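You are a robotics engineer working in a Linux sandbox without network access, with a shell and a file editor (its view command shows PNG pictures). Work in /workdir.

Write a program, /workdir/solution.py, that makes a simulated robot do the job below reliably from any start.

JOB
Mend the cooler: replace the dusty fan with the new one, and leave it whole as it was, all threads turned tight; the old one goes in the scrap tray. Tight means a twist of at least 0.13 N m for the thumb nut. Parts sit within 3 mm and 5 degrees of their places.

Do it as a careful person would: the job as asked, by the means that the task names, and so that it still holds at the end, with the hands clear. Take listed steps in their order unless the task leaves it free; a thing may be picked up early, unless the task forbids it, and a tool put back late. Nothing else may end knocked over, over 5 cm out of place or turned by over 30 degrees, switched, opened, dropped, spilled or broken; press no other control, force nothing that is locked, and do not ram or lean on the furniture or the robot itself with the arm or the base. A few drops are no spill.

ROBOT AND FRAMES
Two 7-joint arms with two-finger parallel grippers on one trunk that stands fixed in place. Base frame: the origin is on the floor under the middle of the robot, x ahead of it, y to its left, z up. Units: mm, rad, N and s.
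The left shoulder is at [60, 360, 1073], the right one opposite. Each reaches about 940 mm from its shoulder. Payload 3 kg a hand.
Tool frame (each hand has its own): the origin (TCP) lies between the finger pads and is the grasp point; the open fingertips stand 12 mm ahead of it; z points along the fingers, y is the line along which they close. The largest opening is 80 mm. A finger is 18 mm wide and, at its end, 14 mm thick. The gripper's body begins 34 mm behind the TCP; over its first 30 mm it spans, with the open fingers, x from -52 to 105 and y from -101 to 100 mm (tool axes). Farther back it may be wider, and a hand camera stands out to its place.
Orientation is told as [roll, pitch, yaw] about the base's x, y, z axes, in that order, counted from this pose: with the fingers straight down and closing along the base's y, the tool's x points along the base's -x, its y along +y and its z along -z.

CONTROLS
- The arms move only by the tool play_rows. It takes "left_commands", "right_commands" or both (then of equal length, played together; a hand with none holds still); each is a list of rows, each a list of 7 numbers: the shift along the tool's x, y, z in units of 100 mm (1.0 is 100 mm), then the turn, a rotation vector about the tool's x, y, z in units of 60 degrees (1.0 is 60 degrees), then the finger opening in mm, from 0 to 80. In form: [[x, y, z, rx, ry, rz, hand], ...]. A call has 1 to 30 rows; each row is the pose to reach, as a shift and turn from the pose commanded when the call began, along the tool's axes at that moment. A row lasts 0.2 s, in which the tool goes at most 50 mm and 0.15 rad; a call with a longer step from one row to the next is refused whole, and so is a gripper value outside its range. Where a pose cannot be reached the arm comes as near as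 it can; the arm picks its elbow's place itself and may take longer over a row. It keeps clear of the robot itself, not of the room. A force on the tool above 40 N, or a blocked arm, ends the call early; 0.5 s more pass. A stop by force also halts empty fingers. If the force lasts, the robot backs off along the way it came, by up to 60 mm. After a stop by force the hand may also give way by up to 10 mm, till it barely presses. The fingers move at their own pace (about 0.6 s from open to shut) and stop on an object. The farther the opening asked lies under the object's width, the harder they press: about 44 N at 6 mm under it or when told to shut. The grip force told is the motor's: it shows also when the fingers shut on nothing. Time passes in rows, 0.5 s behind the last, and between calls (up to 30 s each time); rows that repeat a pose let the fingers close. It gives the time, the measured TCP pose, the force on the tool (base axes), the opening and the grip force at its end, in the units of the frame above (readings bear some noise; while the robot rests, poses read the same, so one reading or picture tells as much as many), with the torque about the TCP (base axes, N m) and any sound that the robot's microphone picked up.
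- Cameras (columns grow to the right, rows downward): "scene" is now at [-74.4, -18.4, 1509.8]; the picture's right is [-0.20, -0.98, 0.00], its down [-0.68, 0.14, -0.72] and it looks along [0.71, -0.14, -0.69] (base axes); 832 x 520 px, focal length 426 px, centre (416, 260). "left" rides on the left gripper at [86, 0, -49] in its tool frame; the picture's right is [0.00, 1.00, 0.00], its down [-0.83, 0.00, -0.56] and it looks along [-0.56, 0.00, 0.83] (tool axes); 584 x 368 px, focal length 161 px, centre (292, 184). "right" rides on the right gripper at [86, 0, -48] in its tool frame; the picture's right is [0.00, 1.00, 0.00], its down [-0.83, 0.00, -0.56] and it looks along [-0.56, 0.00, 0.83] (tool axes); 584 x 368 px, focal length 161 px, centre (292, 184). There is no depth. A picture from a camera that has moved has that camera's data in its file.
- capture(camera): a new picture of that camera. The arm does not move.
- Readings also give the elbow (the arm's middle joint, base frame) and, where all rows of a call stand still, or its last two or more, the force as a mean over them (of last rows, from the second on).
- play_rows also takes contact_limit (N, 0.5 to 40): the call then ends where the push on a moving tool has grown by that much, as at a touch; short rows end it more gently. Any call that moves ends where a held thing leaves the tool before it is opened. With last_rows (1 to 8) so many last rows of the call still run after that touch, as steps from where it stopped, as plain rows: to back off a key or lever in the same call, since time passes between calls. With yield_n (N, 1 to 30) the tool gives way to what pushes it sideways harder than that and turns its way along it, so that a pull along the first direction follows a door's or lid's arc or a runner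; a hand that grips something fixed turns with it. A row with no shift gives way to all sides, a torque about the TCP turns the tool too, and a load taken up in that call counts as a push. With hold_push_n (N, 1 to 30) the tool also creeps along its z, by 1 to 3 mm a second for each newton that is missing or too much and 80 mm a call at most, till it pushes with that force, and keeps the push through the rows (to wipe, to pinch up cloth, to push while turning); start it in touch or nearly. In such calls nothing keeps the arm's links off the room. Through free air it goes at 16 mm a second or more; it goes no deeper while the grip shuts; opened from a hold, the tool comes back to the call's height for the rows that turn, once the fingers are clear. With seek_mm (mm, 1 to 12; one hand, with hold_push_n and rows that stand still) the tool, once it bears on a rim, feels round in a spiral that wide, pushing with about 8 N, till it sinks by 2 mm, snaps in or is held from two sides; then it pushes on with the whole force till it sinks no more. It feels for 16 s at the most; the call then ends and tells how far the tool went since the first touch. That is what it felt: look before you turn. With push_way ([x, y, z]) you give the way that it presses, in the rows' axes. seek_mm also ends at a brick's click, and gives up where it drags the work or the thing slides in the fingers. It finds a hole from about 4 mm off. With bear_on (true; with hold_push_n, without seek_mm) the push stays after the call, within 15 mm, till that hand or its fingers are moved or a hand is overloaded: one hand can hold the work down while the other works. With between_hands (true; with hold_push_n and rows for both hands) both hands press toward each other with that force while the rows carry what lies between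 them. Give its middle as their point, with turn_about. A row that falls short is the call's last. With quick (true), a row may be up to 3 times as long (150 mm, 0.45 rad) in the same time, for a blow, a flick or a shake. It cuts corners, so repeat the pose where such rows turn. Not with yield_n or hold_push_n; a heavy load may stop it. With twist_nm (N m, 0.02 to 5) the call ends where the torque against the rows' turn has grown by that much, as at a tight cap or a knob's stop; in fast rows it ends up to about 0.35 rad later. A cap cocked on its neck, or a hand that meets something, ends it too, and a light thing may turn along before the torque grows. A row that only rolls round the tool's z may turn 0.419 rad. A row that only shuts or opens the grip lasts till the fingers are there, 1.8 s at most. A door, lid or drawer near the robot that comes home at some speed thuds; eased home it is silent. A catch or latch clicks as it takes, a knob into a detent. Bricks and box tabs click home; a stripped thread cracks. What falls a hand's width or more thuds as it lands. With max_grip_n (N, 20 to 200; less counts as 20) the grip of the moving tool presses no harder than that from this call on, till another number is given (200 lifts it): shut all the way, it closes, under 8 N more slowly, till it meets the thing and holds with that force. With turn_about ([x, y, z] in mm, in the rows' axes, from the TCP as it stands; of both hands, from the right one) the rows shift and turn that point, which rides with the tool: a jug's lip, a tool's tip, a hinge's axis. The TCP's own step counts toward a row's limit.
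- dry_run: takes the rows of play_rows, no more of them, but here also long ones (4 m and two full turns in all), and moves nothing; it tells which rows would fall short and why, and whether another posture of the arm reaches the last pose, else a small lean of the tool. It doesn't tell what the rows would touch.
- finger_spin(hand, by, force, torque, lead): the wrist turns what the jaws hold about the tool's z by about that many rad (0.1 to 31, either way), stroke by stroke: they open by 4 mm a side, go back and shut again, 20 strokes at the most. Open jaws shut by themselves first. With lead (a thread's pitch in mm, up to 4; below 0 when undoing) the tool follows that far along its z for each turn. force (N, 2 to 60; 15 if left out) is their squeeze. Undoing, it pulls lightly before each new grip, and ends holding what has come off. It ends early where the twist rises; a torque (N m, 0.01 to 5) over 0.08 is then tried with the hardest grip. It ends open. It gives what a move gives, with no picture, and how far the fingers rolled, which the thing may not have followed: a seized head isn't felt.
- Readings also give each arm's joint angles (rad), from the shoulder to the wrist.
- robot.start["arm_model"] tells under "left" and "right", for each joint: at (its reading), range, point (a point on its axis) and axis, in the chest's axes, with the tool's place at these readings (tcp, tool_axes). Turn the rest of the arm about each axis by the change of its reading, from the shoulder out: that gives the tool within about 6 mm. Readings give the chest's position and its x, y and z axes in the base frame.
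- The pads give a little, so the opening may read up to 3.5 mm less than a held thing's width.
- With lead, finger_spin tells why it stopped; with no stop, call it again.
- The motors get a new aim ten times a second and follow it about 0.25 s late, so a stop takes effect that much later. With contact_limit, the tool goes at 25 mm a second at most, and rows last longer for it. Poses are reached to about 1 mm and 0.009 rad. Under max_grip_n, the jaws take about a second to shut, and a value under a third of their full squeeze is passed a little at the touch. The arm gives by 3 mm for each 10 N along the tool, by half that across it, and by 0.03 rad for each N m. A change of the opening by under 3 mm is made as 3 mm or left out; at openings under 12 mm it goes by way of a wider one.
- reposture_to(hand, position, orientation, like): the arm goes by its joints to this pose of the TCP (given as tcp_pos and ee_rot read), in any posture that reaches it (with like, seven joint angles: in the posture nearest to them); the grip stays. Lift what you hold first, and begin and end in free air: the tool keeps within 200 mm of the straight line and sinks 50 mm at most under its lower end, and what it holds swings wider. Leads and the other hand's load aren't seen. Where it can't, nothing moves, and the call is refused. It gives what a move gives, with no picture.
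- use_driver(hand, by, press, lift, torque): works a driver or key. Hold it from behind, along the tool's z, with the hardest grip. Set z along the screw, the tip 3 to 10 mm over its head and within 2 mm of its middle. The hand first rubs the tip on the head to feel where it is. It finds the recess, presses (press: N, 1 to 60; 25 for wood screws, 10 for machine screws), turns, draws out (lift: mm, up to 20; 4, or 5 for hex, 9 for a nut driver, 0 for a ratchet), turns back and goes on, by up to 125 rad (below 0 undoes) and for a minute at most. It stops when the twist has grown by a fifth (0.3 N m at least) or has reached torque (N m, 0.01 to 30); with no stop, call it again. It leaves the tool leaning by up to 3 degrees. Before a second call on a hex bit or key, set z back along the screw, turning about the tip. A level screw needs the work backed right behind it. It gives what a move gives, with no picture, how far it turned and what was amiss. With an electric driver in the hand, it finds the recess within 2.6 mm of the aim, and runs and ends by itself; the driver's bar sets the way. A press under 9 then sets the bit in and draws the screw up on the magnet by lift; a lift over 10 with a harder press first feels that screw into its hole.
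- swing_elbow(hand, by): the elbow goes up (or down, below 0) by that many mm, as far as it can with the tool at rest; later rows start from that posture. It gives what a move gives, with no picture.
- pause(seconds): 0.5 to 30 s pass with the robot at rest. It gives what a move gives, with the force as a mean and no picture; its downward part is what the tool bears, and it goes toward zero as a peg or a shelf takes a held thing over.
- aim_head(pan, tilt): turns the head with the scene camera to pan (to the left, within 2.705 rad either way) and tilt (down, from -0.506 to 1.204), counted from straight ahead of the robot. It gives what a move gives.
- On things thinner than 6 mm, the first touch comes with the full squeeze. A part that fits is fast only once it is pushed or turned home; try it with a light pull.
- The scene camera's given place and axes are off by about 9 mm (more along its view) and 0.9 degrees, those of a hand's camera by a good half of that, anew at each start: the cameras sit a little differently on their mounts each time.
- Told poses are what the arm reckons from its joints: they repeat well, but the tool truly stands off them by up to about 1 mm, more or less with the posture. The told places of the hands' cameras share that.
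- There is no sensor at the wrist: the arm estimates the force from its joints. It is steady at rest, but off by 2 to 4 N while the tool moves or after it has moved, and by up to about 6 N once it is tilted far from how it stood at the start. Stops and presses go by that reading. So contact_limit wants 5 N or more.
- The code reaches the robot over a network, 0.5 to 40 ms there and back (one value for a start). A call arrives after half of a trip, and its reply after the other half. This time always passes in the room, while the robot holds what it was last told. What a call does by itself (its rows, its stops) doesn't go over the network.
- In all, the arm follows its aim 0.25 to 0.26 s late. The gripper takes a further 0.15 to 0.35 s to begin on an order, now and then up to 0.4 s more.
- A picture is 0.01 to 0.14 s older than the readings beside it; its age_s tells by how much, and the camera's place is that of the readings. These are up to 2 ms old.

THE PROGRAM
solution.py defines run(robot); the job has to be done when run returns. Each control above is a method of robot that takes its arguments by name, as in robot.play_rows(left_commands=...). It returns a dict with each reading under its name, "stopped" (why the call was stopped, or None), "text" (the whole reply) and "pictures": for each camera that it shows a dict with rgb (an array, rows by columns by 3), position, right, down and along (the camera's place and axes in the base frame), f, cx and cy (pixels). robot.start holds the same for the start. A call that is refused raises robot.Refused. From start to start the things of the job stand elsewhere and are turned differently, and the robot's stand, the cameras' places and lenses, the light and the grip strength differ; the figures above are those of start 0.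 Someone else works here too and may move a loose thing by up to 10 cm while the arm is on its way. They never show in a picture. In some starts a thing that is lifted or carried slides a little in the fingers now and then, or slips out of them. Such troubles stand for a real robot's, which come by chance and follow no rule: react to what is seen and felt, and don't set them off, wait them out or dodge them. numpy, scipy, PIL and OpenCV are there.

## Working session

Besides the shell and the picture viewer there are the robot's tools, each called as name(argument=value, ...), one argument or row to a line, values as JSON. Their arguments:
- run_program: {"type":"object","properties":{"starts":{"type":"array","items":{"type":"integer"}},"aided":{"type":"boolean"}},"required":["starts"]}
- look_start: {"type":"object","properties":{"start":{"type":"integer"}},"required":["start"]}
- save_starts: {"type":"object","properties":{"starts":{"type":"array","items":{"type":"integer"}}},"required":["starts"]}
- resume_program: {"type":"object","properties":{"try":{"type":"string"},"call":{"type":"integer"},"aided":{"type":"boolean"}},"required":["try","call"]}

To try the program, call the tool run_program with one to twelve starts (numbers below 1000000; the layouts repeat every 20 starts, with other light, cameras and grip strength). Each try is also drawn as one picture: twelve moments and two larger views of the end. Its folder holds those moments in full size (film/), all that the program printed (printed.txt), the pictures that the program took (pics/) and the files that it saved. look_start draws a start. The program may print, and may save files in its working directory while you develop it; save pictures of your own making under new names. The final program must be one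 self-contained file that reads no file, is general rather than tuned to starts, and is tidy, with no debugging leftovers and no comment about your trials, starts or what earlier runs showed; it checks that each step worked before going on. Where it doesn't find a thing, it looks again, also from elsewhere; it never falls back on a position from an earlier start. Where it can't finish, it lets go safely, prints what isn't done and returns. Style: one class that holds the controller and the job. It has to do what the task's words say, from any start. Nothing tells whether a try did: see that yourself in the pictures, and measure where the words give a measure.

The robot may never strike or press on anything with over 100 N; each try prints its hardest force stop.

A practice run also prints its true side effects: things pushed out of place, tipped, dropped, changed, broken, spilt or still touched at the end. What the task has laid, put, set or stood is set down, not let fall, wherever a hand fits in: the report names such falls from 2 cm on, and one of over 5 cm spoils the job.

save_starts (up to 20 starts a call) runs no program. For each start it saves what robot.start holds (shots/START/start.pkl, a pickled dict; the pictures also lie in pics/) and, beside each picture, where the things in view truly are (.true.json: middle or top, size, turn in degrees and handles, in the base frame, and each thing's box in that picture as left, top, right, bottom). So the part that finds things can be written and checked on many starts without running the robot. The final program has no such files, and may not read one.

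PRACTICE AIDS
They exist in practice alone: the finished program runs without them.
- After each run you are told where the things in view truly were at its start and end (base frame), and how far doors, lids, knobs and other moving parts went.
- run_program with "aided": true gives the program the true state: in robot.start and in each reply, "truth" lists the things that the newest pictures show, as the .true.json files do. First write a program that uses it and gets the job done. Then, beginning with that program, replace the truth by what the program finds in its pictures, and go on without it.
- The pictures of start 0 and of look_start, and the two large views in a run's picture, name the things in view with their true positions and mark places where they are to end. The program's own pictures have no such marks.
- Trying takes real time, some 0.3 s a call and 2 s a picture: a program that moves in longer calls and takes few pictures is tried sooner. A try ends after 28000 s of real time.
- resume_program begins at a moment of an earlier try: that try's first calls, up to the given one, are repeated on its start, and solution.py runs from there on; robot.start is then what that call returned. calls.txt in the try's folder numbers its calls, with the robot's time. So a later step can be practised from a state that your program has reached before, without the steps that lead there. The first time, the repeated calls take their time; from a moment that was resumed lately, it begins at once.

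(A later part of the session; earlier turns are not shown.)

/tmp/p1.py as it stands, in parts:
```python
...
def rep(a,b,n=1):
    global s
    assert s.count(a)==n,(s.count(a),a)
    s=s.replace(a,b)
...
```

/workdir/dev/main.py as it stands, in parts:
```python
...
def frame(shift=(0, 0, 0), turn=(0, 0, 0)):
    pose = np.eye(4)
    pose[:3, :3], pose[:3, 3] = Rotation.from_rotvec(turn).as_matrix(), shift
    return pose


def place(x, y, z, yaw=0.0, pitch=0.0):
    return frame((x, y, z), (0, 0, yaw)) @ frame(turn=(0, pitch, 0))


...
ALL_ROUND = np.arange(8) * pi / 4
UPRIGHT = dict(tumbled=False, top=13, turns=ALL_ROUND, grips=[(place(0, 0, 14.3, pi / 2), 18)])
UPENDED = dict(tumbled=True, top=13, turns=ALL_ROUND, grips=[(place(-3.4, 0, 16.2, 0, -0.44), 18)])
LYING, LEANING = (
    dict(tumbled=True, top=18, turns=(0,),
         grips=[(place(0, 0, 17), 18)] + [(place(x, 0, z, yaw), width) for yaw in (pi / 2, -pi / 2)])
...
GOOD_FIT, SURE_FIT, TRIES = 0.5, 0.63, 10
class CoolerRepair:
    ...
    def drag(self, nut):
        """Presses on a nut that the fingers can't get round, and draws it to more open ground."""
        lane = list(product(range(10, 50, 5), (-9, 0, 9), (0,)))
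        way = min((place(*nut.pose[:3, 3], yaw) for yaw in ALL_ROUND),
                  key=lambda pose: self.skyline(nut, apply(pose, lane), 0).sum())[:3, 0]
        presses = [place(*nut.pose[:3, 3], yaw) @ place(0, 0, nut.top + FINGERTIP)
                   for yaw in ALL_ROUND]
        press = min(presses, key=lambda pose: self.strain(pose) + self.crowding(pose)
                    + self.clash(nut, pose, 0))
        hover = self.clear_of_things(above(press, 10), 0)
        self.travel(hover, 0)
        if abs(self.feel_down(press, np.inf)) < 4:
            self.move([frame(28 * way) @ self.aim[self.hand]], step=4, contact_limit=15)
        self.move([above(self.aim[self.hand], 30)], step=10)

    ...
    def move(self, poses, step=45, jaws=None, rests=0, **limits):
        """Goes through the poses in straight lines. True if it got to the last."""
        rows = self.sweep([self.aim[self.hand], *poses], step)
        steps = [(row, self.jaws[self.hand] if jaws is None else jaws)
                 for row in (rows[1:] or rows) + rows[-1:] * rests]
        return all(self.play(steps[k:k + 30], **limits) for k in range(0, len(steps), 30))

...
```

```bash
cd /workdir && sed -n 760,1200p dev/main.py
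```

```text
                traces.append(trace(view, BOARD_MARKS, pose, 2))
        if len(views) < 5:
            raise RuntimeError("the cooler could not be measured")

        def residuals(x):
            error, board = frame(x[:3], x[3:6]), self.board @ place(*x[6:])
            return np.concatenate([
                misfit(SimpleNamespace(**{**vars(view), "camera": view.camera @ error}), edges, board)
                for view, edges in zip(views, traces)])

        for outlier in (5, 1, 0.5, 0.5):
            step = solve(residuals, (5, 5, 8, 0.02, 0.02, 0.02, 8, 8, 5, 0.04), outlier)
            self.mount["right"] = self.mount["right"] @ frame(step[:3], step[3:6])
            self.board = self.board @ place(*step[6:])
            for view in views:
                view.camera = view.camera @ frame(step[:3], step[3:6])
            if outlier < 5:
                traces = [trace(view, BOARD_MARKS, self.board, 2) for view in views]
        if np.median([edges.quality for edges in traces]) < GOOD_FIT:
            raise RuntimeError("the views of the cooler do not agree")

    def locate(self, sought):
        """Measures where a thing lies from two close views, and hunts for it if it has gone."""
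        ruled_out = []
        for attempt in range(TRIES):
            hand, turn, grip, _, gap = self.choose_grip(sought)
            pose = sought.pose @ place(0, 0, 0, turn) @ grip
            pose = place(*pose[:3, 3], heading(pose) if hand == "right" else 0)
            views = [self.look_from(pose @ place(50, 0, 55), max(gap, 50)),
                     self.look_from(above(pose, 30), max(gap, 50))]
            pose, quality = self.measure(sought, sought.shape, sought.pose, views)
            if sought.thread:
                pose, quality = self.examine_nut(sought, pose, quality, views)
            if quality > GOOD_FIT:
                shifted, sought.pose = apart(pose, sought.pose) > 8, pose
                if not shifted or hand != "right":
                    return
            else:
                ruled_out += [sought.pose] * (attempt > 0)
                self.hunt(sought, views[0], ruled_out)
        raise RuntimeError(f"the {sought.name} could not be measured")

    def measure(self, sought, shape, near, views):
        """Fits a thing near a pose: level if that is borne out, else leaning."""
        edges, level = shape, place(*near[:3, 3], heading(near))
        spread = [5, 5, 2, sought.rock, sought.rock, 1e-4 if sought.thread else 0.1]
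        if sought is self.bar and self.seated(sought):
            # The studs fill the bar's holes, and without these its height can't be told.
            edges, spread[2], level[2, 3] = BAR_OUTLINE, 0.01, (self.board @ sought.seat)[2, 3]
        yaws = self.yaws(sought, heading(level), 0.3)
        found = search(views[0], edges, level[:3, 3], 12, yaws, 1, 1)[0]
        pose, quality = best_fit(views, edges, [level, found], spread)
        if quality < SURE_FIT:
            leaning, leaning_quality = fit_leaning(views, shape, found, spread[5])
            if leaning_quality > max(SURE_FIT, quality + 0.08):
                return leaning, leaning_quality
        return pose, quality

    def examine_nut(self, nut, pose, quality, views):
        """Unless a nut clearly stands upright, looks from overhead too and tells how it lies."""
        fits = [(pose, quality, UPRIGHT)]
        on_stud = any(apart(pose, self.board @ other.seat) < 3 for other in self.nuts)
        if quality < (GOOD_FIT if on_stud else 0.8):
            middle = brass_middle(views, above(nut.pose, 8)[:3, 3])
            near = place(*middle - (0, 0, 7), heading(self.aim["right"]))
            if apart(near, nut.pose) < 25 and -6 < self.height(near) < 45:
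                steep = [self.look_from(near @ place(86, 0, 65), 50), views[0]]
                lying = search(steep[0], LYING_NUT, middle - (0, 0, 9), 8,
                               np.arange(56) * pi / 28, 0.7, 1)
                leaning = [place(*middle, yaw, lean) @ place(0, 0, -8)
                           for yaw, lean in product(ALL_ROUND, (0.3, 0.6))]
                fits += [(*self.measure(nut, NUT, near, views), UPRIGHT),
                         (*self.measure(nut, UPENDED_NUT, near, views), UPENDED)]
                for shape, poses, posture, rock in ((LYING_NUT, lying, LYING, 0.002),
                                                    (NUT, leaning, UPRIGHT, 0.15)):
                    pose, quality = best_fit(steep, shape, poses, (5, 5, 5, rock, rock, 0.1))
                    fits.append((pose, 0.85 * quality, posture))
        pose, quality, posture = max(fits, key=lambda result: result[1])
        if pose[2, 2] < np.cos(0.17):
            away = np.arctan2(-pose[1, 2], -pose[0, 2])
            pose, posture = place(*apply(pose, (0, 0, 8)) - (0, 0, 9), away), LEANING
        if quality > GOOD_FIT:
            vars(nut).update(posture)
        return pose, quality

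    def hunt(self, sought, view, ruled_out=()):
        """Looks for a thing in a picture, then from one lookout after the other."""
        near, span = (self.board, 330) if sought.pose is None else (sought.pose, 130)
        lookouts = sorted((self.board @ place(*spot) for spot in LOOKOUTS),
                          key=lambda pose: apart(pose, near))
        best = (None, 0)
        for count, lookout in enumerate([None] + lookouts):
            if lookout is not None:
                view, near, span = self.look_from(lookout), lookout, 200
            finds = (self.spot_nuts(sought, view) if sought.thread
                     else self.spot_edges(sought, view, near, span))
            best = max([best] + [find for find in finds
                                 if all(apart(find[0], other) > 12 for other in ruled_out)],
                       key=lambda find: find[1])
            if best[1] > max(0.75 - 0.05 * count, 0.55):
                sought.pose = best[0]
                return
        raise RuntimeError(f"the {sought.name} is not in sight")

    def spot_edges(self, sought, view, near, span):
        """Where a thing may lie in a view, on the table or on the board, and how well it fits."""
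        for z in (0, 14, 26):
            for pose in search(view, sought.shape, (*near[:2, 3], self.board[2, 3] + z), span,
                               self.yaws(sought, 0, pi), max(1.5, span / 130), 3):
                yield fit([view], sought.shape, pose, (5, 5, 0.1, 0.002, 0.002, 0.1))

    def spot_nuts(self, nut, view):
        """Where brass of a nut's size lies in a view, other than at the second nut."""
        twin, = (above(other.pose, 7)[:3, 3] for other in self.nuts if other is not nut)
        for outline in brass_patches(view):
            slope = np.r_[(outline.mean(0) - view.centre) / view.focal, 1]
            ray, eye = view.camera[:3, :3] @ slope / norm(slope), view.camera[:3, 3]
            distance = (self.board[2, 3] + 9 - eye[2]) / min(ray[2], -0.1)
            area = cv2.contourArea(outline) * (distance / view.focal) ** 2 / norm(slope) ** 3
            pose = place(*(eye + distance * ray)[:2], self.board[2, 3])
            if (120 < area < 600 and norm(np.cross(twin - eye, ray)) > 10
                    and self.crowding(pose, [(0, 0, 0)]) < 15):
                yield pose, 1 - apart(pose, nut.pose) / 800

    def yaws(self, sought, middle, half):
        if sought.thread:
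            return [heading(self.board)]
        half = min(half, pi / len(sought.turns))
        return middle + np.linspace(-half, half, 2 * int(half / 0.11) + 1)

    # ---------------------------------------------------------------------------------- the table

    def survey(self):
        """Maps how much bare table lies round each place, and where big things rise behind."""
        view = self.look_from(self.board @ place(-60, 0, 260), 14)
        self.map_centre, self.failed_grips = self.board[:2, 3], []
        image, mask = plan_view(view, self.map_centre, self.board[2, 3], MAP_CELLS, MAP_CELL)
        tones = cv2.GaussianBlur(tone(image), (0, 0), 1)
        brightness = tones.mean(2)
        border = apply(self.board, box(-120, 60, -170, 100, 0, DARK)[:, :3])
        table = np.median(tones[self.cells(border)], 0)
        hue = norm(tones - brightness[..., None] - table + table.mean(), axis=2)
        plain = (mask > 0) & (hue < 0.12) & (norm(np.gradient(brightness), axis=0) < 0.035)
        _, labels = cv2.connectedComponents(cv2.erode(plain.astype(np.uint8), np.ones((3, 3))))
        sizes = np.bincount(labels[self.cells(border)], minlength=labels.max() + 1)
        bare = (labels > 0) & (sizes[labels] > 10)
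        self.room = cv2.distanceTransform(bare.astype(np.uint8), cv2.DIST_L2, 5) * MAP_CELL
        big = cv2.morphologyEx((~bare).astype(np.uint8), cv2.MORPH_OPEN, np.ones((15, 15)))
        big[:MAP_CELLS + int(70 / MAP_CELL)] = 0
        _, labels = cv2.connectedComponents(big)
        big *= np.isin(labels, labels[-1])
        big = cv2.dilate(big, np.ones((1, 9)))
        rows = np.where(big.any(0), big.argmax(0), 3 * MAP_CELLS)
        self.wall = self.map_centre[0] + (rows - MAP_CELLS) * MAP_CELL
        return view

    def cells(self, points):
        index = np.round((points[..., :2] - self.map_centre) / MAP_CELL).astype(int) + MAP_CELLS
        return tuple(np.moveaxis(np.clip(index, 0, 2 * MAP_CELLS), -1, 0))

    def height(self, pose):
        return pose[2, 3] - self.board[2, 3]

    def crowding(self, pose, hull=HAND_HULL):
        """How far the gripper's body would reach into a leaflet, which leans back as it rises."""
        if self.wall is None:
            return 0
        points = apply(pose, hull)
        depths = points[:, 0] - self.wall[self.cells(points)[1]]
        return max(0, (depths - 0.35 * (points[:, 2] - self.board[2, 3])).max())

    def skyline(self, part, points, margin):
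        """The height of the known things near each of the points, leaving out one part."""
        blocks = [(self.board, *fixture) for fixture in FIXTURES]
        blocks += [(other.pose, other.shape[:, :2].min(0), other.shape[:, :2].max(0),
                    self.height(other.pose) + other.top)
                   for other in self.things if other is not part and other.pose is not None]
        tops = np.zeros(len(points))
        for origin, low, high, top in blocks:
            local = apply(inv(origin), points)[:, :2]
            near = ((local + margin > low) & (local - margin < high)).all(1)
            tops = np.maximum(tops, near * top)
        return tops

    def clearance(self, part, points, margin, floor=0):
        tops = np.maximum(self.skyline(part, points, margin), floor)
        return points[:, 2] - self.board[2, 3] - tops

    def clash(self, part, pose, opening):
        """How deep the hand at a pose would stand in known things other than the part."""
        tips, body = (np.clip(-self.clearance(part, apply(pose, points), 1), 0, 10)
                      for points in (fingertips(opening), HAND_HULL))
        return tips.mean() + body.max()

    def clear_of_things(self, pose, opening):
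        """A hand's pose, raised as far as its fingers and body need to pass over what is known."""
        points = apply(pose, np.vstack([fingertips(opening), HAND_HULL]))
        return above(pose, max(0, 4 - self.clearance(None, points, 6).min()))

    def free_spot(self, part, tried):
        """A nearby place on the bare table with room for the held part and the hand."""
        now = self.told() @ inv(part.held)
        yaw = pi / 2 - heading(part.held) if part.tumbled else heading(now)
        level = place(0, 0, self.board[2, 3], yaw)
        hull = apply(level @ part.held, np.vstack([fingertips(self.load_width + 6), HAND_HULL]))
        outline = np.vstack([footprint(part, level)[::3], hull[hull[:, 2] < level[2, 3] + 25]])
        steps = np.arange(-400, 401, 10)
        spots = np.stack(np.meshgrid(steps, steps), -1).reshape(-1, 2) + self.map_centre
        room = self.room[self.cells(spots[:, None] + outline[:, :2])].min(1)
        reach = norm(spots + (level @ part.held)[:2, 3] - SHOULDERS["right"], axis=1)
        cost = (norm(spots - now[:2, 3], axis=1) - 6 * np.minimum(room, 22 + 20 * part.tumbled)
                + 3 * np.maximum(0, abs(reach - 530) - 180))
        for k in np.argsort(cost):
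            spot = frame((*spots[k], 0)) @ level
            hand = spot @ part.held
            if (room[k] > 6 and self.strain(hand) < 10 and reach[k] < REACH[1] - 20
                    and hand[1, 3] > SHOULDERS["right"][1] + 30 and self.crowding(hand) == 0
                    and not self.skyline(part, footprint(part, spot), 15).any()
                    and self.clearance(part, apply(hand, HAND_HULL), 25).min() > 5
                    and all(apart(spot, other) > 50 for other in tried)):
                return spot
        raise RuntimeError(f"the table has no room for the {part.name}")

    # ------------------------------------------------------------------------------------- motion

    def told(self):
        turn = Rotation.from_euler("xyz", self.reading[self.hand + "_ee_rot"])
        return frame(self.reading[self.hand + "_tcp_pos"], turn.as_rotvec())

    def adopt_reading(self):
        self.aim[self.hand] = self.told()
        self.jaws[self.hand] = min(80, self.reading[self.hand + "_width"])

    def wrist(self, pose, hand):
        """How far a pose turns the wrist from the middle of its range."""
        x, y = pose[:2, 3] - SHOULDERS[hand]
        return (heading(pose) - np.arctan2(y, x) - 0.8 + pi) % (2 * pi) - pi

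    def strain(self, pose, hand=None):
        """How awkward a pose is for an arm: 10 and more where it is out of reach."""
        hand = hand or self.hand
        reach, wrist = norm(pose[:2, 3] - SHOULDERS[hand]), abs(self.wrist(pose, hand))
        beyond = max(REACH[0] - reach, reach - REACH[1], 100 * (wrist - 2.4))
        return 0.3 * wrist + (20 + beyond if beyond > 0 else 0)

    def spell(self, pose):
        """A pose as x, y, z, yaw and pitch, with the yaw unwound as the wrist will have it."""
        x, y = pose[:2, 3] - SHOULDERS[self.hand]
        yaw = np.arctan2(y, x) + 0.8 + self.wrist(pose, self.hand)
        return np.array([*pose[:3, 3], yaw, -np.arcsin(pose[2, 0])])

    def play(self, steps, **limits):
        """Plays (pose, opening) steps as one call. True if it ran to its end."""
        start, rows = self.aim[self.hand] @ DOWN, []
        for pose, jaws in steps:
            shift, turn = between(start, pose @ DOWN)
            rows.append([*shift / 100, *turn * 3 / pi, jaws])
        rows = np.round(rows, 3)
        self.reading = self.robot.play_rows(**{self.hand + "_commands": rows.tolist()}, **limits)
        aim = start @ frame(rows[-1, :3] * 100, rows[-1, 3:6] * pi / 3) @ DOWN
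        if self.reading["stopped"]:
            aim[2, 3] = self.told()[2, 3]
        shift, turn = between(aim, self.told())
        arrived = norm(shift) < 3 and norm(turn) < 0.05
        self.aim[self.hand], self.jaws[self.hand] = aim if arrived else self.told(), rows[-1, 6]
        return arrived and not self.reading["stopped"]

    def set_jaws(self, opening):
        self.play([(self.aim[self.hand], opening)])

    def sweep(self, corners, step):
        """Poses a step or a short turn apart, on straight lines through the corners."""
        rows = [self.spell(corners[0])]
        for end in map(self.spell, corners[1:]):
            way = end - rows[-1]
            count = int(np.ceil(max(norm(way[:3]) / step, norm(way[3:]) / 0.13) - 1e-3))
            rows += list(np.linspace(rows[-1], end, count + 1)[1:])
        return [place(*row) for row in rows]

    def route(self, start, end, hull=HAND_HULL):
        """The corners of a way between two poses, drawn back where it would brush a leaflet."""
        routes = []
        for back in range(0, 200, 20):
            limit = max(start[0, 3], end[0, 3]) - back
            bends = [frame((min(0, limit - pose[0, 3]), 0, 0)) @ pose for pose in (start, end)]
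            depths = [self.crowding(pose, hull) for pose in self.sweep([start, *bends, end], 15)]
            routes.append((max(depths), back, [start, *bends, end]))
            if max(depths) <= max(depths[0], depths[-1]):
                break
        return min(routes)[2]

    def move(self, poses, step=45, jaws=None, rests=0, **limits):
        """Goes through the poses in straight lines. True if it got to the last."""
        rows = self.sweep([self.aim[self.hand], *poses], step)
        steps = [(row, self.jaws[self.hand] if jaws is None else jaws)
                 for row in (rows[1:] or rows) + rows[-1:] * rests]
        return all(self.play(steps[k:k + 30], **limits) for k in range(0, len(steps), 30))

    def travel(self, pose, jaws):
        """Takes the empty hand to a pose by way of a safe height, and lets it come to rest."""
        for safe in (70, 130):
            start = self.aim[self.hand]
            if safe > 70 or apart(start, pose) > 8 or np.cos(heading(start) - heading(pose)) < 0.7:
                ends = [above(end, max(0, safe - self.height(end))) for end in (start, pose)]
                if not self.move(self.route(*ends), jaws=jaws) and self.reading["stopped"]:
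                    continue
                self.raise_elbow()
            if self.move([pose], jaws=jaws, rests=2) or not self.reading["stopped"]:
                return
        raise RuntimeError("the arm met something on its way")

    def raise_elbow(self):
        """Sets the elbow upright again where turns of the wrist have made it lean aside."""
        pose, joints = self.aim[self.hand], self.reading[self.hand + "_joint angles"]
        x, y = pose[:2, 3] - SHOULDERS[self.hand]
        elbow = np.subtract(self.reading[self.hand + "_elbow"][:2], SHOULDERS[self.hand])
        if abs(elbow @ (-y, x)) > 25 * np.hypot(x, y):
            bearing = np.arctan2(y, x)
            upright = [bearing, joints[1], 0, joints[3], 0, joints[5], bearing - self.spell(pose)[3]]
            with suppress(self.robot.Refused):
                self.reading = self.robot.reposture_to(
                    hand=self.hand, position=pose[:3, 3].tolist(), like=list(map(float, upright)),
                    orientation=Rotation.from_matrix(pose[:3, :3]).as_euler("xyz").tolist())

    def settle(self, pose):
        """Goes to a pose in free air and takes out the arm's small lag."""
        for _ in range(3):
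            self.move([pose], step=10)
            shift, turn = between(self.aim[self.hand], self.told())
            if norm(shift) < 0.35 and norm(turn) < 0.004:
                return
            self.aim[self.hand] = self.aim[self.hand] @ frame(0.7 * shift, 0.7 * turn)
        self.move([pose], step=10)

    def rest(self):
        now = self.aim[self.hand]
        self.move([above(now, max(0, 150 - self.height(now)))])
        self.travel(place(*RESTS[self.hand]), 80)

    def change_to(self, hand):
        if hand != self.hand:
            self.rest()
            self.hand = hand


def run(robot):
    CoolerRepair(robot).run()
```

```bash
cd /workdir && cat dev/hook.py; echo ------; cat dev/test_nut.py; echo -----; cat dev/mk.sh dev/lg.sh dev/ln.py; ls runs
```

```text
# ---- dev hook
import pickle as _pk, time as _tm, traceback as _tb
_LOG = open('log.txt', 'w'); _PICS = []; _D = [0]; _T = {}
np.set_printoptions(suppress=True, precision=2, linewidth=220)
def _p(*a): print('  ' * _D[0], *a, file=_LOG, flush=True)
def _rel(s, T):
    sh, tu = between(s.board, T); return '(%.1f %.1f %.1f | %.1f %.1f %.1f)' % (*sh, *np.degrees(Rotation.from_rotvec(tu).as_euler('xyz')))
def _fmt(s, a):
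    if isinstance(a, SimpleNamespace): return getattr(a, 'name', 'view')
    if isinstance(a, np.ndarray) and a.shape == (4, 4): return _rel(s, a)
    if isinstance(a, (float, np.floating)): return '%.2f' % a
    if isinstance(a, tuple): return ' '.join(_fmt(s, x) for x in a)
    if isinstance(a, list): return '[%d]' % len(a)
    return str(a)
def _truth(s, part):
    key = part.name.replace('left ', '').replace('right ', '')
    return [(np.round(np.array(t['centre']) - s.board[:3, 3], 1).tolist(), t['yaw'] + 90, t['tilt']) for t in _T.get('t', []) if key in t['name'] and 'centre' in t]
def _wrap(name, post=None):
    f = getattr(CoolerRepair, name)
    def g(s, *a, **k):
        _p('>', name, *[_fmt(s, x) for x in a], 't=%.0f' % s.reading['time_s']); _D[0] += 1
        try: r = f(s, *a, **k)
        finally: _D[0] -= 1
        if r is not None or post: _p('<', name, _fmt(s, r) if r is not None else '', post(s, *a) if post else '')
        return r
    setattr(CoolerRepair, name, g)
for _n in 'take_off scrap put_on screw_on inspect withdraw pick set_down lay_aside insert tighten turn_nut free_spot'.split(): _wrap(_n)
_wrap('find_board', lambda s: (s.board[:3, 3], heading(s.board)))
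_wrap('calibrate', lambda s: (s.board[:3, 3], round(heading(s.board), 4), s.mount['right'][:3, 3], between(np.eye(4), s.mount['right'])[1] * 100))
_wrap('locate', lambda s, p: (_rel(s, p.pose), _truth(s, p)))
_wrap('hunt', lambda s, p, *v: (_rel(s, p.pose), _truth(s, p)))
_wrap('reach_for', lambda s, p, *a: (s.hand, _rel(s, s.told())))
_wrap('check_hold', lambda s, p: (s.reading[s.hand + '_width'], s.reading[s.hand + '_finger_force'], _rel(s, s.told() @ inv(p.held))))
_wrap('examine_nut', lambda s, p, *a: ('up' if not p.tumbled else 'lying' if p.grips is LYING['grips'] else 'leaning' if len(p.turns) == 1 else 'upended'))
_wrap('drag', lambda s, p: '!! dragged')
_wrap('check_slide', lambda s, p: 'held z %.1f' % p.held[2, 3])
_route0 = CoolerRepair.route
def _route(s, a, b, *h):
    r = _route0(s, a, b, *h); back = max(a[0, 3] - r[1][0, 3], b[0, 3] - r[2][0, 3]); d = max(s.crowding(p, *h) for p in s.sweep(r, 15))
    if back > 0 or d > 0: _p('!! route back %.0f depth %.0f' % (back, d), _rel(s, a), _rel(s, b))
    return r
CoolerRepair.route = _route
_wrap('feel_down', lambda s, *a: (_rel(s, s.told()), s.reading[s.hand + '_wrist_force'], s.reading[s.hand + '_width']))
_fit0 = fit; _S = [None]
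def fit(views, shape, pose, spread):
    r = _fit0(views, shape, pose, spread)
    if _S[0]: _p('fit', [getattr(v, 'n', -1) for v in views], _rel(_S[0], r[0]), 'q %.2f' % r[1], 'lying' if shape is LYING_NUT else 'upended' if shape is UPENDED_NUT else '')
    return r
_look0 = CoolerRepair.look
def _look(s):
    v = _look0(s); v.n = len(_PICS)
    _PICS.append(dict(rgb=v.rgb.astype('u1'), mask=np.packbits(v.mask), camera=v.camera, focal=v.focal, centre=v.centre, told=s.told(), hand=s.hand, mount=s.mount[s.hand], board=s.board, width=s.reading[s.hand + '_width'], truth=_T.get('t'), poses={t.name: t.pose for t in s.things}, time=s.reading['time_s']))
    return v
CoolerRepair.look = _look
def _lean(o, hand):
    sh = np.array(SHOULDERS[hand]); x, y = np.array(o[hand + '_tcp_pos'][:2]) - sh
    return round((o[hand + '_elbow'][:2] - sh) @ (-y, x) / np.hypot(x, y)), o[hand + '_elbow'][1]
class _Robot:
    def __init__(s, r): s._r = r; s.start = r.start; s.Refused = r.Refused; s.n = 0
    def __getattr__(s, name):
        f = getattr(s._r, name)
        def g(**k):
            o = f(**k); s.n += 1; t = o.get('truth')
            if t: _T['t'] = t if isinstance(t, list) else t['things']
            if name == 'reposture_to': _p('swing', _lean(s.last, k['hand']), '->', _lean(o, k['hand']), o['stopped'], 'tcp moved', np.round(np.array(o[k['hand'] + '_tcp_pos']) - s.last[k['hand'] + '_tcp_pos'], 1), 'dt %.1f' % (o['time_s'] - s.last['time_s']))
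            if 'right_elbow' in o: s.last = o; _T['ey'] = min(_T.get('ey', 0), o['right_elbow'][1])
            if name == 'finger_spin': _p('spin', k['torque'], o['stopped'], o['right_ee_rot'], o['right_width'], [l[:90] for l in o['text'].split('\n') if 'roll' in l])
            elif o.get('stopped') and not ('contact_limit' in k and 'as much as was asked' in o['stopped']): _p('!! call', s.n, o['stopped'][:200])
            snd = [l for l in o['text'].split('\n') if 'sound' in l.lower() or 'heard' in l.lower() or 'thud' in l.lower()]
            if snd: _p('!! sound', s.n, snd)
            return o
        return g
_play0 = CoolerRepair.play
def _play(s, steps, **k):
    r = _play0(s, steps, **k)
    if not r and not s.reading['stopped']: _p('!! short', s.robot.n, _rel(s, steps[-1][0]), _rel(s, s.told()), s.reading[s.hand + '_joint angles'])
    return r
CoolerRepair.play = _play
_DROP = {}; _RNG = np.random.default_rng(int(_tm.time() * 1000) % 2**31); _move0 = CoolerRepair.move; _carry0 = CoolerRepair.carry; _C = [None]
def _carry(s, part, target):
    key = (part.name, s.height(target) > 10)
    _C[0] = INJECT and _DROP.get(key, 0) < 1 and key
    try: return _carry0(s, part, target)
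    finally: _C[0] = None
def _move(s, poses, step=45, **k):
    if not _C[0] or len(poses) < 5: return _move0(s, poses, step, **k)
    key, _C[0] = _C[0], None; _DROP[key] = _DROP.get(key, 0) + 1; play = s.play
    def cut(steps, **k):
        n = int(_RNG.integers(2, max(3, len(steps) - 2))); steps = [(p, j if i < n else s.load_width + 8) for i, (p, j) in enumerate(steps[:n + 2])]
        play(steps); s.reading[s.hand + '_width'] = 0; _p('!! DROP', key, _rel(s, steps[n][0] @ inv(s.load.held))); s.robot.capture(camera='right'); _p('   truth', _truth(s, s.load)); return False
    s.play = cut
    try: return _move0(s, poses, step, **k)
    finally: del s.play
CoolerRepair.move = _move; CoolerRepair.carry = _carry
def run(robot):
    c = CoolerRepair(_Robot(robot)); _S[0] = c; t0 = _tm.process_time()
    try: TEST(c) if 'TEST' in globals() else c.run()
    except Exception: _p(_tb.format_exc()); print(_tb.format_exc()[-120:])
    _p('END t', c.reading['time_s'], 'cpu', _tm.process_time() - t0, 'calls', c.robot.n, 'pics', len(_PICS), 'elbow y', _T.get('ey'))
    _pk.dump(_PICS, open('views.pkl', 'wb'))
------

def TEST(c):
    c.get_bearings(); nut = c.nuts[0]; c.take_off(nut); R = _RNG
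    for k in range(9):
        c.survey(); c.locate(nut)
        if not c.pick(nut): continue
        over = k % 2
        x, y = (R.uniform(-70, 10), R.uniform(-40, 60)) if over else (R.uniform(-60, 40), R.uniform(85, 130))
        pose = c.board @ place(x, y, R.uniform(62, 68) if over else R.uniform(32, 50), R.uniform(1.0, 2.8), np.radians(R.uniform(42, 55)))
        pose = c.clear_of_things(c.board @ place(-21, -43, 40, 0.1) if k == 1 else pose, 26); c.move([above(c.aim[c.hand], 70), above(pose, 30), pose]); c.set_jaws(26); c.set_jaws(26); c.load = None
        nut.pose = place(*pose[:2, 3], c.board[2, 3] + 14 * over); c.move([above(pose, 40)])
        _p('!! DROP', k, _rel(c, pose)); flip = k % 3 == 1
        try:
            for n in range(10):
                c.locate(nut)
                if not nut.tumbled and c.lies_free(nut): _p('!! STANDS after', n); break
                if 0 and nut.tumbled and len(nut.turns) == 1 and c.strain(nut.pose @ place(0, 0, 0, pi)) < 10:
                    flip = False; nut.pose = nut.pose @ place(0, 0, 0, pi); _p('!! FLIP'); nut.grips = [(place(0, 0, 17, 0, -.4) @ place(0, 0, 0), 18)] if 0 else nut.grips
                if c.pick(nut): c.lay_aside(nut)
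            else: _p('!! NOT STANDING'); break
        except RuntimeError as e: _p('!! FAIL', e); break
    c.withdraw()
-----
#!/bin/bash
cd /workdir; (cat dev/main.py; echo "INJECT = ${1:-0}"; cat dev/hook.py; [ -n "$2" ] && cat dev/$2.py) > solution.py; python -c "import ast;ast.parse(open('/workdir/solution.py').read())"
#!/bin/bash
# condensed log
grep -vE "^ *(fit |> locate|> reach_for|> check_hold|> feel_down|> free_spot|> turn_nut|> pick|< pick True|swing|> set_down|< set_down True|spin|< check_hold True|< reach_for True|< free_spot)" /workdir/runs/$1/log.txt | sed 's/^ *//' | cut -c1-${2:-170}
import sys,re
for run in sys.argv[1:]:
    print('==',run); out=''; on=False
    for l in open(f'/workdir/runs/{run}/log.txt'):
        l=l.strip().replace('np.float64','')
        if 'DROP' in l: print(out) if on else 0; out=l[3:45]+' '; on=True
        elif l.startswith('!!'): out+=l[:(70 if 'call' in l or 'FAIL' in l else 22)]+'; '
        elif l.startswith('< examine'): out+=' '.join(l.split()[-2:])+' '
        elif l.startswith('< drag'): out+='DRAG '
        elif l.startswith('< hunt'): out+='hunt '
        elif l.startswith('< locate'):
            m=re.search(r"\('\((\S+) (\S+) (\S+)",l); x=[float(a) for a in m.groups()]
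            T=re.findall(r'\(\[(\S+), (\S+), (\S+)\], (\S+), (\S+?)\)',l); 
            t=min(T,key=lambda t:abs(float(t[0])-x[0])+abs(float(t[1])-x[1]),default=None)
            out+='[%.0f %.0f %.0f'%tuple(x)+(' err %.0f tilt %s'%(((float(t[0])-x[0])**2+(float(t[1])-x[1])**2)**.5,t[4]) if t else '')+'] '
        elif l.startswith('< feel_down'): out+='feel %s; '%l.split()[2]
        elif 'False' in l: out+=l.split()[1]+' F; '
        elif 'Error' in l: out+=l
    print(out)
002_start1
003_start1
004_start1
005_start1
006_start1
007_start1
008_start1
009_start1
010_start1
011_start1
012_start1
013_start1
014_start0
014_start10
014_start11
014_start13
014_start14
014_start2
014_start3
014_start4
014_start5
014_start6
014_start7
014_start9
015_start0
015_start1
015_start13
015_start2
017_start1
017_start3
017_start6
017_start8
018_start1
019_start14
019_start15
019_start19
019_start7
020_start14
020_start15
020_start19
020_start7
021_start20
021_start22
021_start24
021_start25
021_start27
021_start29
021_start30
021_start31
021_start32
021_start34
021_start35
021_start39
022_start13
023_start13
023_start15
024_start13
024_start15
025_start13
025_start15
025_start9
026_start13
026_start15
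026_start9
```

```bash
cd /workdir && python dev/ln.py 026_start13 026_start15 026_start9 | cut -c1-900; grep -n -A12 "> drag" runs/026_start13/log.txt | head -60 | cut -c1-220; cat /tmp/p1.py | head -20
```

```text
== 026_start13
DROP 0 (-49.5 97.6 47.1 | 0.0 42.8 117.7) 0.90 upended 1.00 upended [-38 90 -0 err 2 tilt 180] feel 1.18; 0.78 lying [-80 148 0 err 2 tilt 90] feel -0.42; 0.95 up [-80 166 -0 err 1 tilt 0] !! STANDS after 2; 0.97 up [-80 166 0 err 1 tilt 0] 
DROP 1 (-21.0 -43.0 63.0 | 0.0 0.0 5.7) 1.00 up [-21 -44 14 err 2 tilt 0] reach_for F; pick F; 1.00 up [-21 -44 14 err 2 tilt 0] reach_for F; feel -1.36; DRAG pick F; 1.00 up [-21 -44 14 err 2 tilt 0] reach_for F; pick F; 1.00 up [-21 -44 14 err 2 tilt 0] reach_for F; feel -1.14; DRAG pick F; 1.00 up [-22 -44 14 err 1 tilt 0] reach_for F; pick F; 1.00 up [-21 -43 14 err 1 tilt 0] reach_for F; feel -0.97; DRAG pick F; 1.00 up [-23 -44 14 err 1 tilt 0] reach_for F; pick F; 1.00 up [-23 -43 14 err 2 tilt 0] reach_for F; feel -1.56; DRAG pick F; 1.00 up [-22 -44 14 err 1 tilt 0] reach_for F; pick F; 1.00 up [-23 -44 14 err 2 tilt 0] reach_for F; feel -0.59; DRAG pick F; !! NOT STANDING; 
== 026_start15
DROP 0 (-48.0 124.6 33.9 | 0.0 45.7 112.1) 0.00 up hunt 0.93 upended [-46 85 -0 err 0 tilt 180] reach_for F; pick F; 0.97 upended [-46 86 -0 err 0 tilt 180] reach_for F; feel 0.72; DRAG pick F; 0.93 upended [-45 85 -1 err 0 tilt 180] reach_for F; pick F; 0.88 upended [-45 86 -1 err 0 tilt 180] feel 0.50; 0.76 lying [-82 160 0 err 2 tilt 90] feel -0.40; 0.90 up 0.95 up [-74 177 -0 err 1 tilt 0] !! STANDS after 5; 0.93 up [-74 178 -0 err 1 tilt 0] 
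DROP 1 (-21.0 -43.0 63.0 | 0.0 0.0 5.7) 0.97 up [-22 -43 15 err 0 tilt 0] reach_for F; pick F; 1.00 up [-21 -43 15 err 0 tilt 0] !! short 277 (-21.3 -4; !! short 278 (-21.3 -4; reach_for F; feel 0.10; DRAG pick F; 1.00 up [-21 -42 14 err 1 tilt 0] reach_for F; pick F; 1.00 up [-20 -42 15 err 1 tilt 0] reach_for F; feel 0.20; DRAG pick F; 0.95 up [-21 -42 14 err 0 tilt 0] reach_for F; pick F; 0.97 up [-21 -42 14 err 0 tilt 0] reach_for F; feel 1.11; DRAG pick F; 1.00 up [-21 -42 15 err 1 tilt 0] reach_for F; pick F; 0.93 up [-21 -42 14 err 0 tilt 0] reach_for F; feel 0.88; DRAG pick F; 1.00 up [-21 -42 14 err 0 tilt 0] reach_for F; pick F; 1.00 up [-22 -42 14 err 0 tilt 0] reach_for F; feel 0.48; DRAG pick F; !! NOT STANDING; 
== 026_start9
DROP 0 (5.0 91.1 42.5 | 0.0 42.4 144.4) 0.00 up hunt !! route back 20 depth; 0.97 upended [46 78 -1 err 1 tilt 180] reach_for F; pick F; 0.93 upended [46 78 -1 err 1 tilt 180] reach_for F; feel 0.17; DRAG pick F; !! route back 40 depth; 0.80 up [47 78 -4 err 1 tilt 180] !! STANDS after 2; 0.97 upended [47 78 -1 err 2 tilt 180] reach_for F; pick F; 0.97 upended [47 78 -0 err 1 tilt 180] reach_for F; pick F; 0.97 upended [47 78 -1 err 1 tilt 180] reach_for F; pick F; 0.97 upended [47 78 -1 err 2 tilt 180] !! short 231 (44.8 80.; !! short 232 (44.8 80.; reach_for F; pick F; 0.97 upended [47 78 -1 err 1 tilt 180] reach_for F; pick F; 0.97 upended [47 78 -1 err 1 tilt 180] !! short 273 (44.8 80.; !! short 274 (44.8 80.; reach_for F; pick F; 1.00 upended [48 78 -1 err 2 tilt 180] reach_for F; pick F; 1.00 upended [47 78 -1 err 1 tilt 180] !! short 315 (44.6 80.; !! short 316 (44.6 80.; reach_f
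272:   > drag left thumb nut t=353
273-     > feel_down (-21.3 -43.5 39.4 | 0.0 0.0 44.9) inf t=355
274-     < feel_down -1.36 ('(-21.9 -44.2 38.1 | -0.2 0.2 45.2)', [-0.1, 0.3, 1.3], 0.0)
275-   < drag  !! dragged
276- < pick False 
277- > locate left thumb nut t=363
278-   fit [41, 42] (-21.3 -43.6 13.6 | 0.1 0.1 -90.1) q 1.00 
279-   fit [41, 42] (-21.3 -43.6 13.6 | 0.1 -0.1 -0.0) q 1.00 
280-   > examine_nut left thumb nut (-21.3 -43.6 13.6 | 0.1 0.1 -90.1) 1.00 [2] t=367
281-   < examine_nut (-21.3 -43.6 13.6 | 0.1 0.1 -90.1) 1.00 up
282- < locate  ('(-21.3 -43.6 13.6 | 0.1 0.1 -90.1)', [([-19.4, -43.8, 19.1], 116.0, 0), ([1.6, -30.8, 40.1], 0.0, 0)])
283- > pick left thumb nut t=367
284-   > reach_for left thumb nut -0.00 t=367
--
297:   > drag left thumb nut t=387
298-     > feel_down (-21.4 -44.0 39.1 | 0.0 0.0 44.9) inf t=390
299-     < feel_down -1.14 ('(-21.4 -44.1 38.0 | 0.0 0.0 45.1)', [-0.9, -0.6, 1.4], 0.0)
300-   < drag  !! dragged
301- < pick False 
302- > locate left thumb nut t=397
303-   fit [45, 46] (-21.7 -43.8 14.0 | 0.1 -0.1 -0.0) q 1.00 
304-   fit [45, 46] (-21.7 -43.8 14.0 | 0.1 -0.1 -0.0) q 1.00 
305-   > examine_nut left thumb nut (-21.7 -43.8 14.0 | 0.1 -0.1 -0.0) 1.00 [2] t=402
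306-   < examine_nut (-21.7 -43.8 14.0 | 0.1 -0.1 -0.0) 1.00 up
307- < locate  ('(-21.7 -43.8 14.0 | 0.1 -0.1 -0.0)', [([-20.4, -43.8, 19.1], 116.0, 0), ([1.6, -30.8, 40.1], 0.0, 0)])
308- > pick left thumb nut t=402
309-   > reach_for left thumb nut -0.00 t=402
--
321:   > drag left thumb nut t=422
322-     > feel_down (-21.4 -43.3 38.8 | 0.0 0.0 44.9) inf t=426
323-     < feel_down -0.97 ('(-21.0 -43.0 37.9 | 0.0 0.1 45.3)', [0.3, -1.2, 2.1], 0.0)
324-   < drag  !! dragged
325- < pick False 
326- > locate left thumb nut t=434
327-   fit [49, 50] (-22.6 -43.5 14.0 | 0.1 -0.1 45.0) q 1.00 
328-   fit [49, 50] (-22.6 -43.5 14.0 | 0.1 0.0 0.0) q 1.00 
329-   > examine_nut left thumb nut (-22.6 -43.5 14.0 | 0.1 -0.1 45.0) 1.00 [2] t=439
330-   < examine_nut (-22.6 -43.5 14.0 | 0.1 -0.1 45.0) 1.00 up
331- < locate  ('(-22.6 -43.5 14.0 | 0.1 -0.1 45.0)', [([-21.4, -43.8, 19.1], 117.0, 0), ([1.6, -30.8, 40.1], 0.0, 0)])
332- > pick left thumb nut t=439
333-   > reach_for left thumb nut -0.00 t=439
--
345:   > drag left thumb nut t=461
346-     > feel_down (-23.2 -43.4 39.2 | 0.0 0.0 44.9) inf t=463
347-     < feel_down -1.56 ('(-23.4 -43.2 37.7 | -0.3 -0.1 45.1)', [0.6, -0.1, 1.9], 0.0)
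348-   < drag  !! dragged
349- < pick False 
350- > locate left thumb nut t=470
351-   swing (-26, -291.0) -> (-3, -272.2) None tcp moved [ 0.2  0.5 -0.2] dt 1.2
352-   fit [53, 54] (-22.5 -43.6 14.0 | -0.1 0.1 -90.0) q 1.00 
353-   fit [53, 54] (-22.5 -43.6 14.0 | 0.1 0.1 0.0) q 1.00 
354-   > examine_nut left thumb nut (-22.5 -43.6 14.0 | -0.1 0.1 -90.0) 1.00 [2] t=478
355-   < examine_nut (-22.5 -43.6 14.0 | -0.1 0.1 -90.0) 1.00 up
356- < locate  ('(-22.5 -43.6 14.0 | -0.1 0.1 -90.0)', [([-21.4, -43.8, 19.1], 116.0, 0), ([1.6, -30.8, 40.1], 0.0, 0)])
357- > pick left thumb nut t=478
--
371:   > drag left thumb nut t=502
372-     > feel_down (-22.9 -43.6 38.7 | 0.0 0.0 44.9) inf t=504
373-     < feel_down -0.59 ('(-23.0 -43.2 38.1 | -0.5 -0.1 44.8)', [0.3, -0.1, 1.6], 0.0)
374-   < drag  !! dragged
s=open('/workdir/dev/main.py').read()
def rep(a,b,n=1):
    global s
    assert s.count(a)==n,(s.count(a),a)
    s=s.replace(a,b)
def between(a,b,new):
    global s
    i=s.index(a); j=s.index(b,i); s=s[:i]+new+s[j:]

rep('''NUT = np.vstack([ring(0, 0, 9, 13, BRASS, 28), ring(0, 0, 1.75, 13, DARK, 12)])
''','''NUT = np.vstack([ring(0, 0, 9, 13, BRASS, 28), ring(0, 0, 1.75, 13, DARK, 12)])
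UPENDED_NUT = np.vstack([moved(NUT[:28], (0, 0, -2.5)), NUT[28:]])
LYING_NUT = np.array([(x, radius * np.cos(angle), radius * np.sin(angle))  # its collar towards +x
                      for x, radius in ((-5.25, 9), (5.25, 9), (7.75, 4.3))
                      for angle in np.arange(24) * pi / 12])
''')

rep('''    trials = [frame(ray / ray[2] * rise) @ pose @ frame(turn=(roll, pitch, 0))
              for rise, roll, pitch in product(range(-18, 19, 3), *[(0, -0.12, 0.12, -0.27, 0.27)] * 2)]
    trials.sort(key=lambda trial: -sum(trace(view, shape[::2], trial, 2).quality for view in views))
```

```bash
cd /workdir && awk '/DROP 0/{on=1} on' runs/026_start9/log.txt | grep -E "reach_for|short|call|DROP|calibrate" | cut -c1-260 | head -40; grep "< calibrate" runs/026_start9/log.txt;  awk '/DROP 0/{on=1} on' runs/026_start15/log.txt | grep -E "< reach_for|short|call|DROP|calibrate" | cut -c1-260 | head -8; grep "< calibrate" runs/026_start15/log.txt
```

```text
 !! DROP 0 (5.0 91.1 42.5 | 0.0 42.4 144.4)
   > reach_for left thumb nut -0.00 t=229
   < reach_for False ('right', '(43.7 81.1 40.2 | 0.1 -25.1 -45.1)')
   > reach_for left thumb nut -0.00 t=245
   < reach_for False ('right', '(43.3 80.8 40.2 | 0.1 -24.9 -45.0)')
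   > reach_for left thumb nut -0.00 t=291
   < reach_for False ('right', '(44.3 80.9 35.0 | 0.0 -25.2 -45.0)')
   > reach_for left thumb nut -0.00 t=313
   < reach_for False ('right', '(44.8 80.3 35.7 | -0.1 -25.1 -45.0)')
   > reach_for left thumb nut -0.00 t=335
   < reach_for False ('right', '(44.4 80.8 40.7 | -0.3 -25.3 -45.0)')
   > reach_for left thumb nut -0.00 t=358
     !! short 231 (44.8 80.6 15.4 | 0.0 -25.2 -45.0) (44.9 81.1 18.9 | -0.1 -25.5 -44.9) [0.937, 0.892, -0.349, 1.67, -0.312, 0.602, 1.756]
     !! short 232 (44.8 80.6 35.4 | 0.0 -25.2 -45.0) (44.7 80.1 32.0 | -0.0 -24.8 -44.9) [0.932, 0.857, -0.344, 1.689, -0.307, 0.611, 1.74]
   < reach_for False ('right', '(44.7 80.1 32.0 | -0.0 -24.8 -44.9)')
   > reach_for left thumb nut -0.00 t=381
   < reach_for False ('right', '(44.7 80.4 35.3 | -0.1 -25.1 -44.7)')
   > reach_for left thumb nut -0.00 t=403
     !! short 273 (44.8 80.4 15.2 | 0.0 -25.2 -45.0) (45.3 80.5 19.0 | -0.3 -25.0 -44.6) [0.93, 0.89, -0.342, 1.667, -0.304, 0.606, 1.742]
     !! short 274 (44.8 80.4 35.2 | 0.0 -25.2 -45.0) (43.7 79.6 31.5 | 0.0 -25.3 -45.1) [0.942, 0.859, -0.354, 1.691, -0.309, 0.611, 1.751]
   < reach_for False ('right', '(43.7 79.6 31.5 | 0.0 -25.3 -45.1)')
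   > reach_for left thumb nut -0.00 t=424
   < reach_for False ('right', '(45.0 80.4 34.5 | -0.1 -25.0 -44.9)')
   > reach_for left thumb nut -0.00 t=445
     !! short 315 (44.6 80.8 15.4 | 0.0 -25.2 -45.0) (44.4 81.6 18.9 | -0.1 -25.3 -45.3) [0.934, 0.892, -0.344, 1.667, -0.309, 0.609, 1.759]
     !! short 316 (44.6 80.8 35.4 | 0.0 -25.2 -45.0) (44.1 79.8 31.7 | 0.2 -25.0 -44.9) [0.934, 0.855, -0.346, 1.695, -0.312, 0.604, 1.745]
   < reach_for False ('right', '(44.1 79.8 31.7 | 0.2 -25.0 -44.9)')
 END t 462.8 cpu 15.571618586 calls 320 pics 64 elbow y -403.1
 < calibrate  (array([589.98, -77.26, 740.86]), np.float64(0.0009), array([ 5.71,  6.03, -3.46]), array([ 0.17,  0.12, -0.1 ]))
 !! DROP 0 (-48.0 124.6 33.9 | 0.0 45.7 112.1)
   < reach_for False ('right', '(-48.5 88.2 35.2 | -0.0 -25.3 -45.0)')
   < reach_for False ('right', '(-48.4 87.9 36.0 | -0.1 -25.1 -44.8)')
   < reach_for False ('right', '(-49.0 85.2 37.8 | 0.0 -25.1 0.3)')
   < reach_for True ('right', '(-45.3 82.7 16.1 | -0.2 -25.4 90.1)')
   < reach_for True ('right', '(-81.7 160.2 16.9 | 0.0 -0.2 94.5)')
   < reach_for True ('right', '(-73.2 177.8 14.6 | -0.1 0.0 90.3)')
 !! DROP 1 (-21.0 -43.0 63.0 | 0.0 0.0 5.7)
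 < calibrate  (array([ 540.19, -128.28,  740.  ]), np.float64(-0.0003), array([-0.68, -3.42, -4.2 ]), array([ 1.01,  0.4 , -0.23]))
```

```bash
cd /workdir && cat > /tmp/p2.py <<'EOF'
exec(open('/tmp/p1.py').read().split("rep('''NUT =")[0])
rep('''UPENDED = dict(tumbled=True, top=13, turns=ALL_ROUND, grips=[(place(-3.4, 0, 16.2, 0, -0.44), 18)])
''','''UPENDED = dict(tumbled=True, top=13, turns=ALL_ROUND,
               grips=[(place(-3.4, 0, 16.2, 0, -0.44), 18), (place(0, 0, 14.3), 17.9)])
''')
rep('''self.move([frame(28 * way) @ self.aim[self.hand]], step=4, contact_limit=15)''',
    '''self.move([frame(28 * way) @ self.aim[self.hand]], step=2, hold_push_n=10)''')
rep('''(GOOD_FIT if on_stud else 0.8)''','''(GOOD_FIT if on_stud else 0.85)''')
open('/workdir/dev/main.py','w').write(s)
EOF
python /tmp/p2.py && dev/mk.sh 0 test_nut
```

```text
(no output)
```

run_program(
  starts=[13,15,9],
  aided=true,
)

```text
start 13: the program ran to its end; ended at 664 s after 500 calls; force stops 0; side effects: none; picture: runs/027_start13/film.png
truly, at the start (base frame, mm): new fan middle [580.0, -202.0, 746.0], turned -143.0 degrees; copper heat pipe middle [498.0, -131.0, 762.0], turned -90.0 degrees; clamp bar middle [490.0, -78.0, 777.0], turned -90.0 degrees; thumb nut middle [490.0, -48.0, 781.0], turned -90.0 degrees; thumb nut middle [490.0, -108.0, 781.0], turned -90.0 degrees; dusty fan middle [454.0, -172.0, 760.0], turned -90.0 degrees; scrap tray top [497.0, -345.0, 744.0], turned -90.0 degrees; plug block middle [487.0, 265.0, 750.0], turned -82.0 degrees; scrap tray middle [497.0, -345.0, 751.0], turned -90.0 degrees; rubber foot middle [417.0, 265.0, 746.0], turned -81.0 degrees; battery cover middle [437.0, 345.0, 750.0], turned 2.0 degrees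; rubber foot middle [357.0, 265.0, 746.0], turned -95.0 degrees; leaflet middle [755.0, -259.0, 873.0], turned -87.0 degrees
truly, at the end (base frame, mm): new fan middle [580.0, -202.0, 746.0], turned -143.0 degrees; copper heat pipe middle [498.0, -131.0, 762.0], turned -90.0 degrees; clamp bar middle [490.0, -78.0, 777.0], turned -90.0 degrees; thumb nut middle [478.0, -111.0, 763.0], turned 148.0 degrees; thumb nut middle [490.0, -108.0, 781.0], turned -90.0 degrees; dusty fan middle [454.0, -172.0, 760.0], turned -90.0 degrees; scrap tray top [497.0, -345.0, 744.0], turned -90.0 degrees; scrap tray middle [497.0, -345.0, 751.0], turned -90.0 degrees; battery cover middle [437.0, 345.0, 750.0], turned 2.0 degrees; battery cell middle [345.0, 450.0, 753.0], turned -180.0 degrees; leaflet middle [755.0, -259.0, 873.0], turned -87.0 degrees; protection board middle [392.0, 550.0, 753.0], turned -90.0 degrees; rubber foot middle [417.0, 265.0, 746.0], turned -81.0 degrees; rubber foot middle [357.0, 265.0, 746.0], turned -95.0 degrees; plug block middle [487.0, 265.0, 750.0], turned -82.0 degrees; cell holder middle [353.0, 550.0, 745.0], turned -90.0 degrees

start 15: the program ran to its end; ended at 599 s after 417 calls; force stops 2, the hardest at 43 N; side effects: none; picture: runs/027_start15/film.png
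truly, at the start (base frame, mm): new fan middle [623.0, -146.0, 746.0], turned 102.0 degrees; copper heat pipe middle [548.0, -181.0, 762.0], turned -90.0 degrees; clamp bar middle [540.0, -128.0, 777.0], turned -90.0 degrees; thumb nut middle [540.0, -98.0, 781.0], turned -90.0 degrees; thumb nut middle [540.0, -158.0, 781.0], turned -90.0 degrees; dusty fan middle [504.0, -222.0, 760.0], turned -90.0 degrees; scrap tray top [547.0, -395.0, 744.0], turned -90.0 degrees; rubber foot middle [407.0, 215.0, 746.0], turned -95.0 degrees; rubber foot middle [467.0, 215.0, 746.0], turned -81.0 degrees; plug block middle [537.0, 215.0, 750.0], turned -82.0 degrees; scrap tray middle [547.0, -395.0, 751.0], turned -90.0 degrees; battery cover middle [487.0, 295.0, 750.0], turned 2.0 degrees
truly, at the end (base frame, mm): new fan middle [623.0, -146.0, 746.0], turned 102.0 degrees; copper heat pipe middle [548.0, -181.0, 762.0], turned -90.0 degrees; clamp bar middle [540.0, -128.0, 777.0], turned -90.0 degrees; thumb nut middle [539.0, -161.0, 794.0], turned 44.0 degrees; thumb nut middle [540.0, -158.0, 781.0], turned -90.0 degrees; dusty fan middle [504.0, -222.0, 760.0], turned -90.0 degrees; scrap tray top [547.0, -395.0, 744.0], turned -90.0 degrees; scrap tray middle [547.0, -395.0, 751.0], turned -90.0 degrees; battery cell middle [395.0, 400.0, 753.0], turned 180.0 degrees; protection board middle [442.0, 500.0, 753.0], turned -90.0 degrees; cell holder middle [403.0, 500.0, 745.0], turned -90.0 degrees; battery cover middle [487.0, 295.0, 750.0], turned 2.0 degrees; rubber foot middle [407.0, 215.0, 746.0], turned -95.0 degrees; rubber foot middle [467.0, 215.0, 746.0], turned -81.0 degrees; leaflet middle [834.0, -293.0, 873.0], turned -97.0 degrees; plug block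 middle [537.0, 215.0, 750.0], turned -82.0 degrees

start 9: the program ran to its end; ended at 637 s after 480 calls; force stops 0; side effects: none; picture: runs/027_start9/film.png
truly, at the start (base frame, mm): new fan middle [566.0, 160.0, 746.0], turned 110.0 degrees; copper heat pipe middle [598.0, -131.0, 762.0], turned -90.0 degrees; clamp bar middle [590.0, -78.0, 777.0], turned -90.0 degrees; thumb nut middle [590.0, -48.0, 781.0], turned -90.0 degrees; thumb nut middle [590.0, -108.0, 781.0], turned -90.0 degrees; dusty fan middle [554.0, -172.0, 760.0], turned -90.0 degrees; scrap tray top [597.0, -345.0, 744.0], turned -90.0 degrees; plug block middle [587.0, 265.0, 750.0], turned -82.0 degrees; rubber foot middle [517.0, 265.0, 746.0], turned -81.0 degrees; battery cover middle [537.0, 345.0, 750.0], turned 2.0 degrees; rubber foot middle [457.0, 265.0, 746.0], turned -95.0 degrees; scrap tray middle [597.0, -345.0, 751.0], turned -90.0 degrees; leaflet middle [792.0, -128.0, 873.0], turned -86.0 degrees
truly, at the end (base frame, mm): new fan middle [566.0, 160.0, 746.0], turned 110.0 degrees; copper heat pipe middle [599.0, -130.0, 762.0], turned -90.0 degrees; clamp bar middle [590.0, -78.0, 777.0], turned -90.0 degrees; thumb nut middle [557.0, -114.0, 760.0], turned 47.0 degrees; thumb nut middle [590.0, -108.0, 781.0], turned -90.0 degrees; dusty fan middle [554.0, -172.0, 760.0], turned -90.0 degrees; scrap tray top [597.0, -345.0, 744.0], turned -90.0 degrees; scrap tray middle [597.0, -345.0, 751.0], turned -90.0 degrees; battery cell middle [445.0, 450.0, 753.0], turned -180.0 degrees; battery cover middle [537.0, 345.0, 750.0], turned 2.0 degrees; rubber foot middle [457.0, 265.0, 746.0], turned -95.0 degrees; protection board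 middle [492.0, 550.0, 753.0], turned -90.0 degrees; cell holder middle [453.0, 550.0, 745.0], turned -90.0 degrees; rubber foot middle [517.0, 265.0, 746.0], turned -81.0 degrees; leaflet middle [792.0, -128.0, 873.0], turned -86.0 degrees; plug block middle [587.0, 265.0, 750.0], turned -82.0 degrees
```

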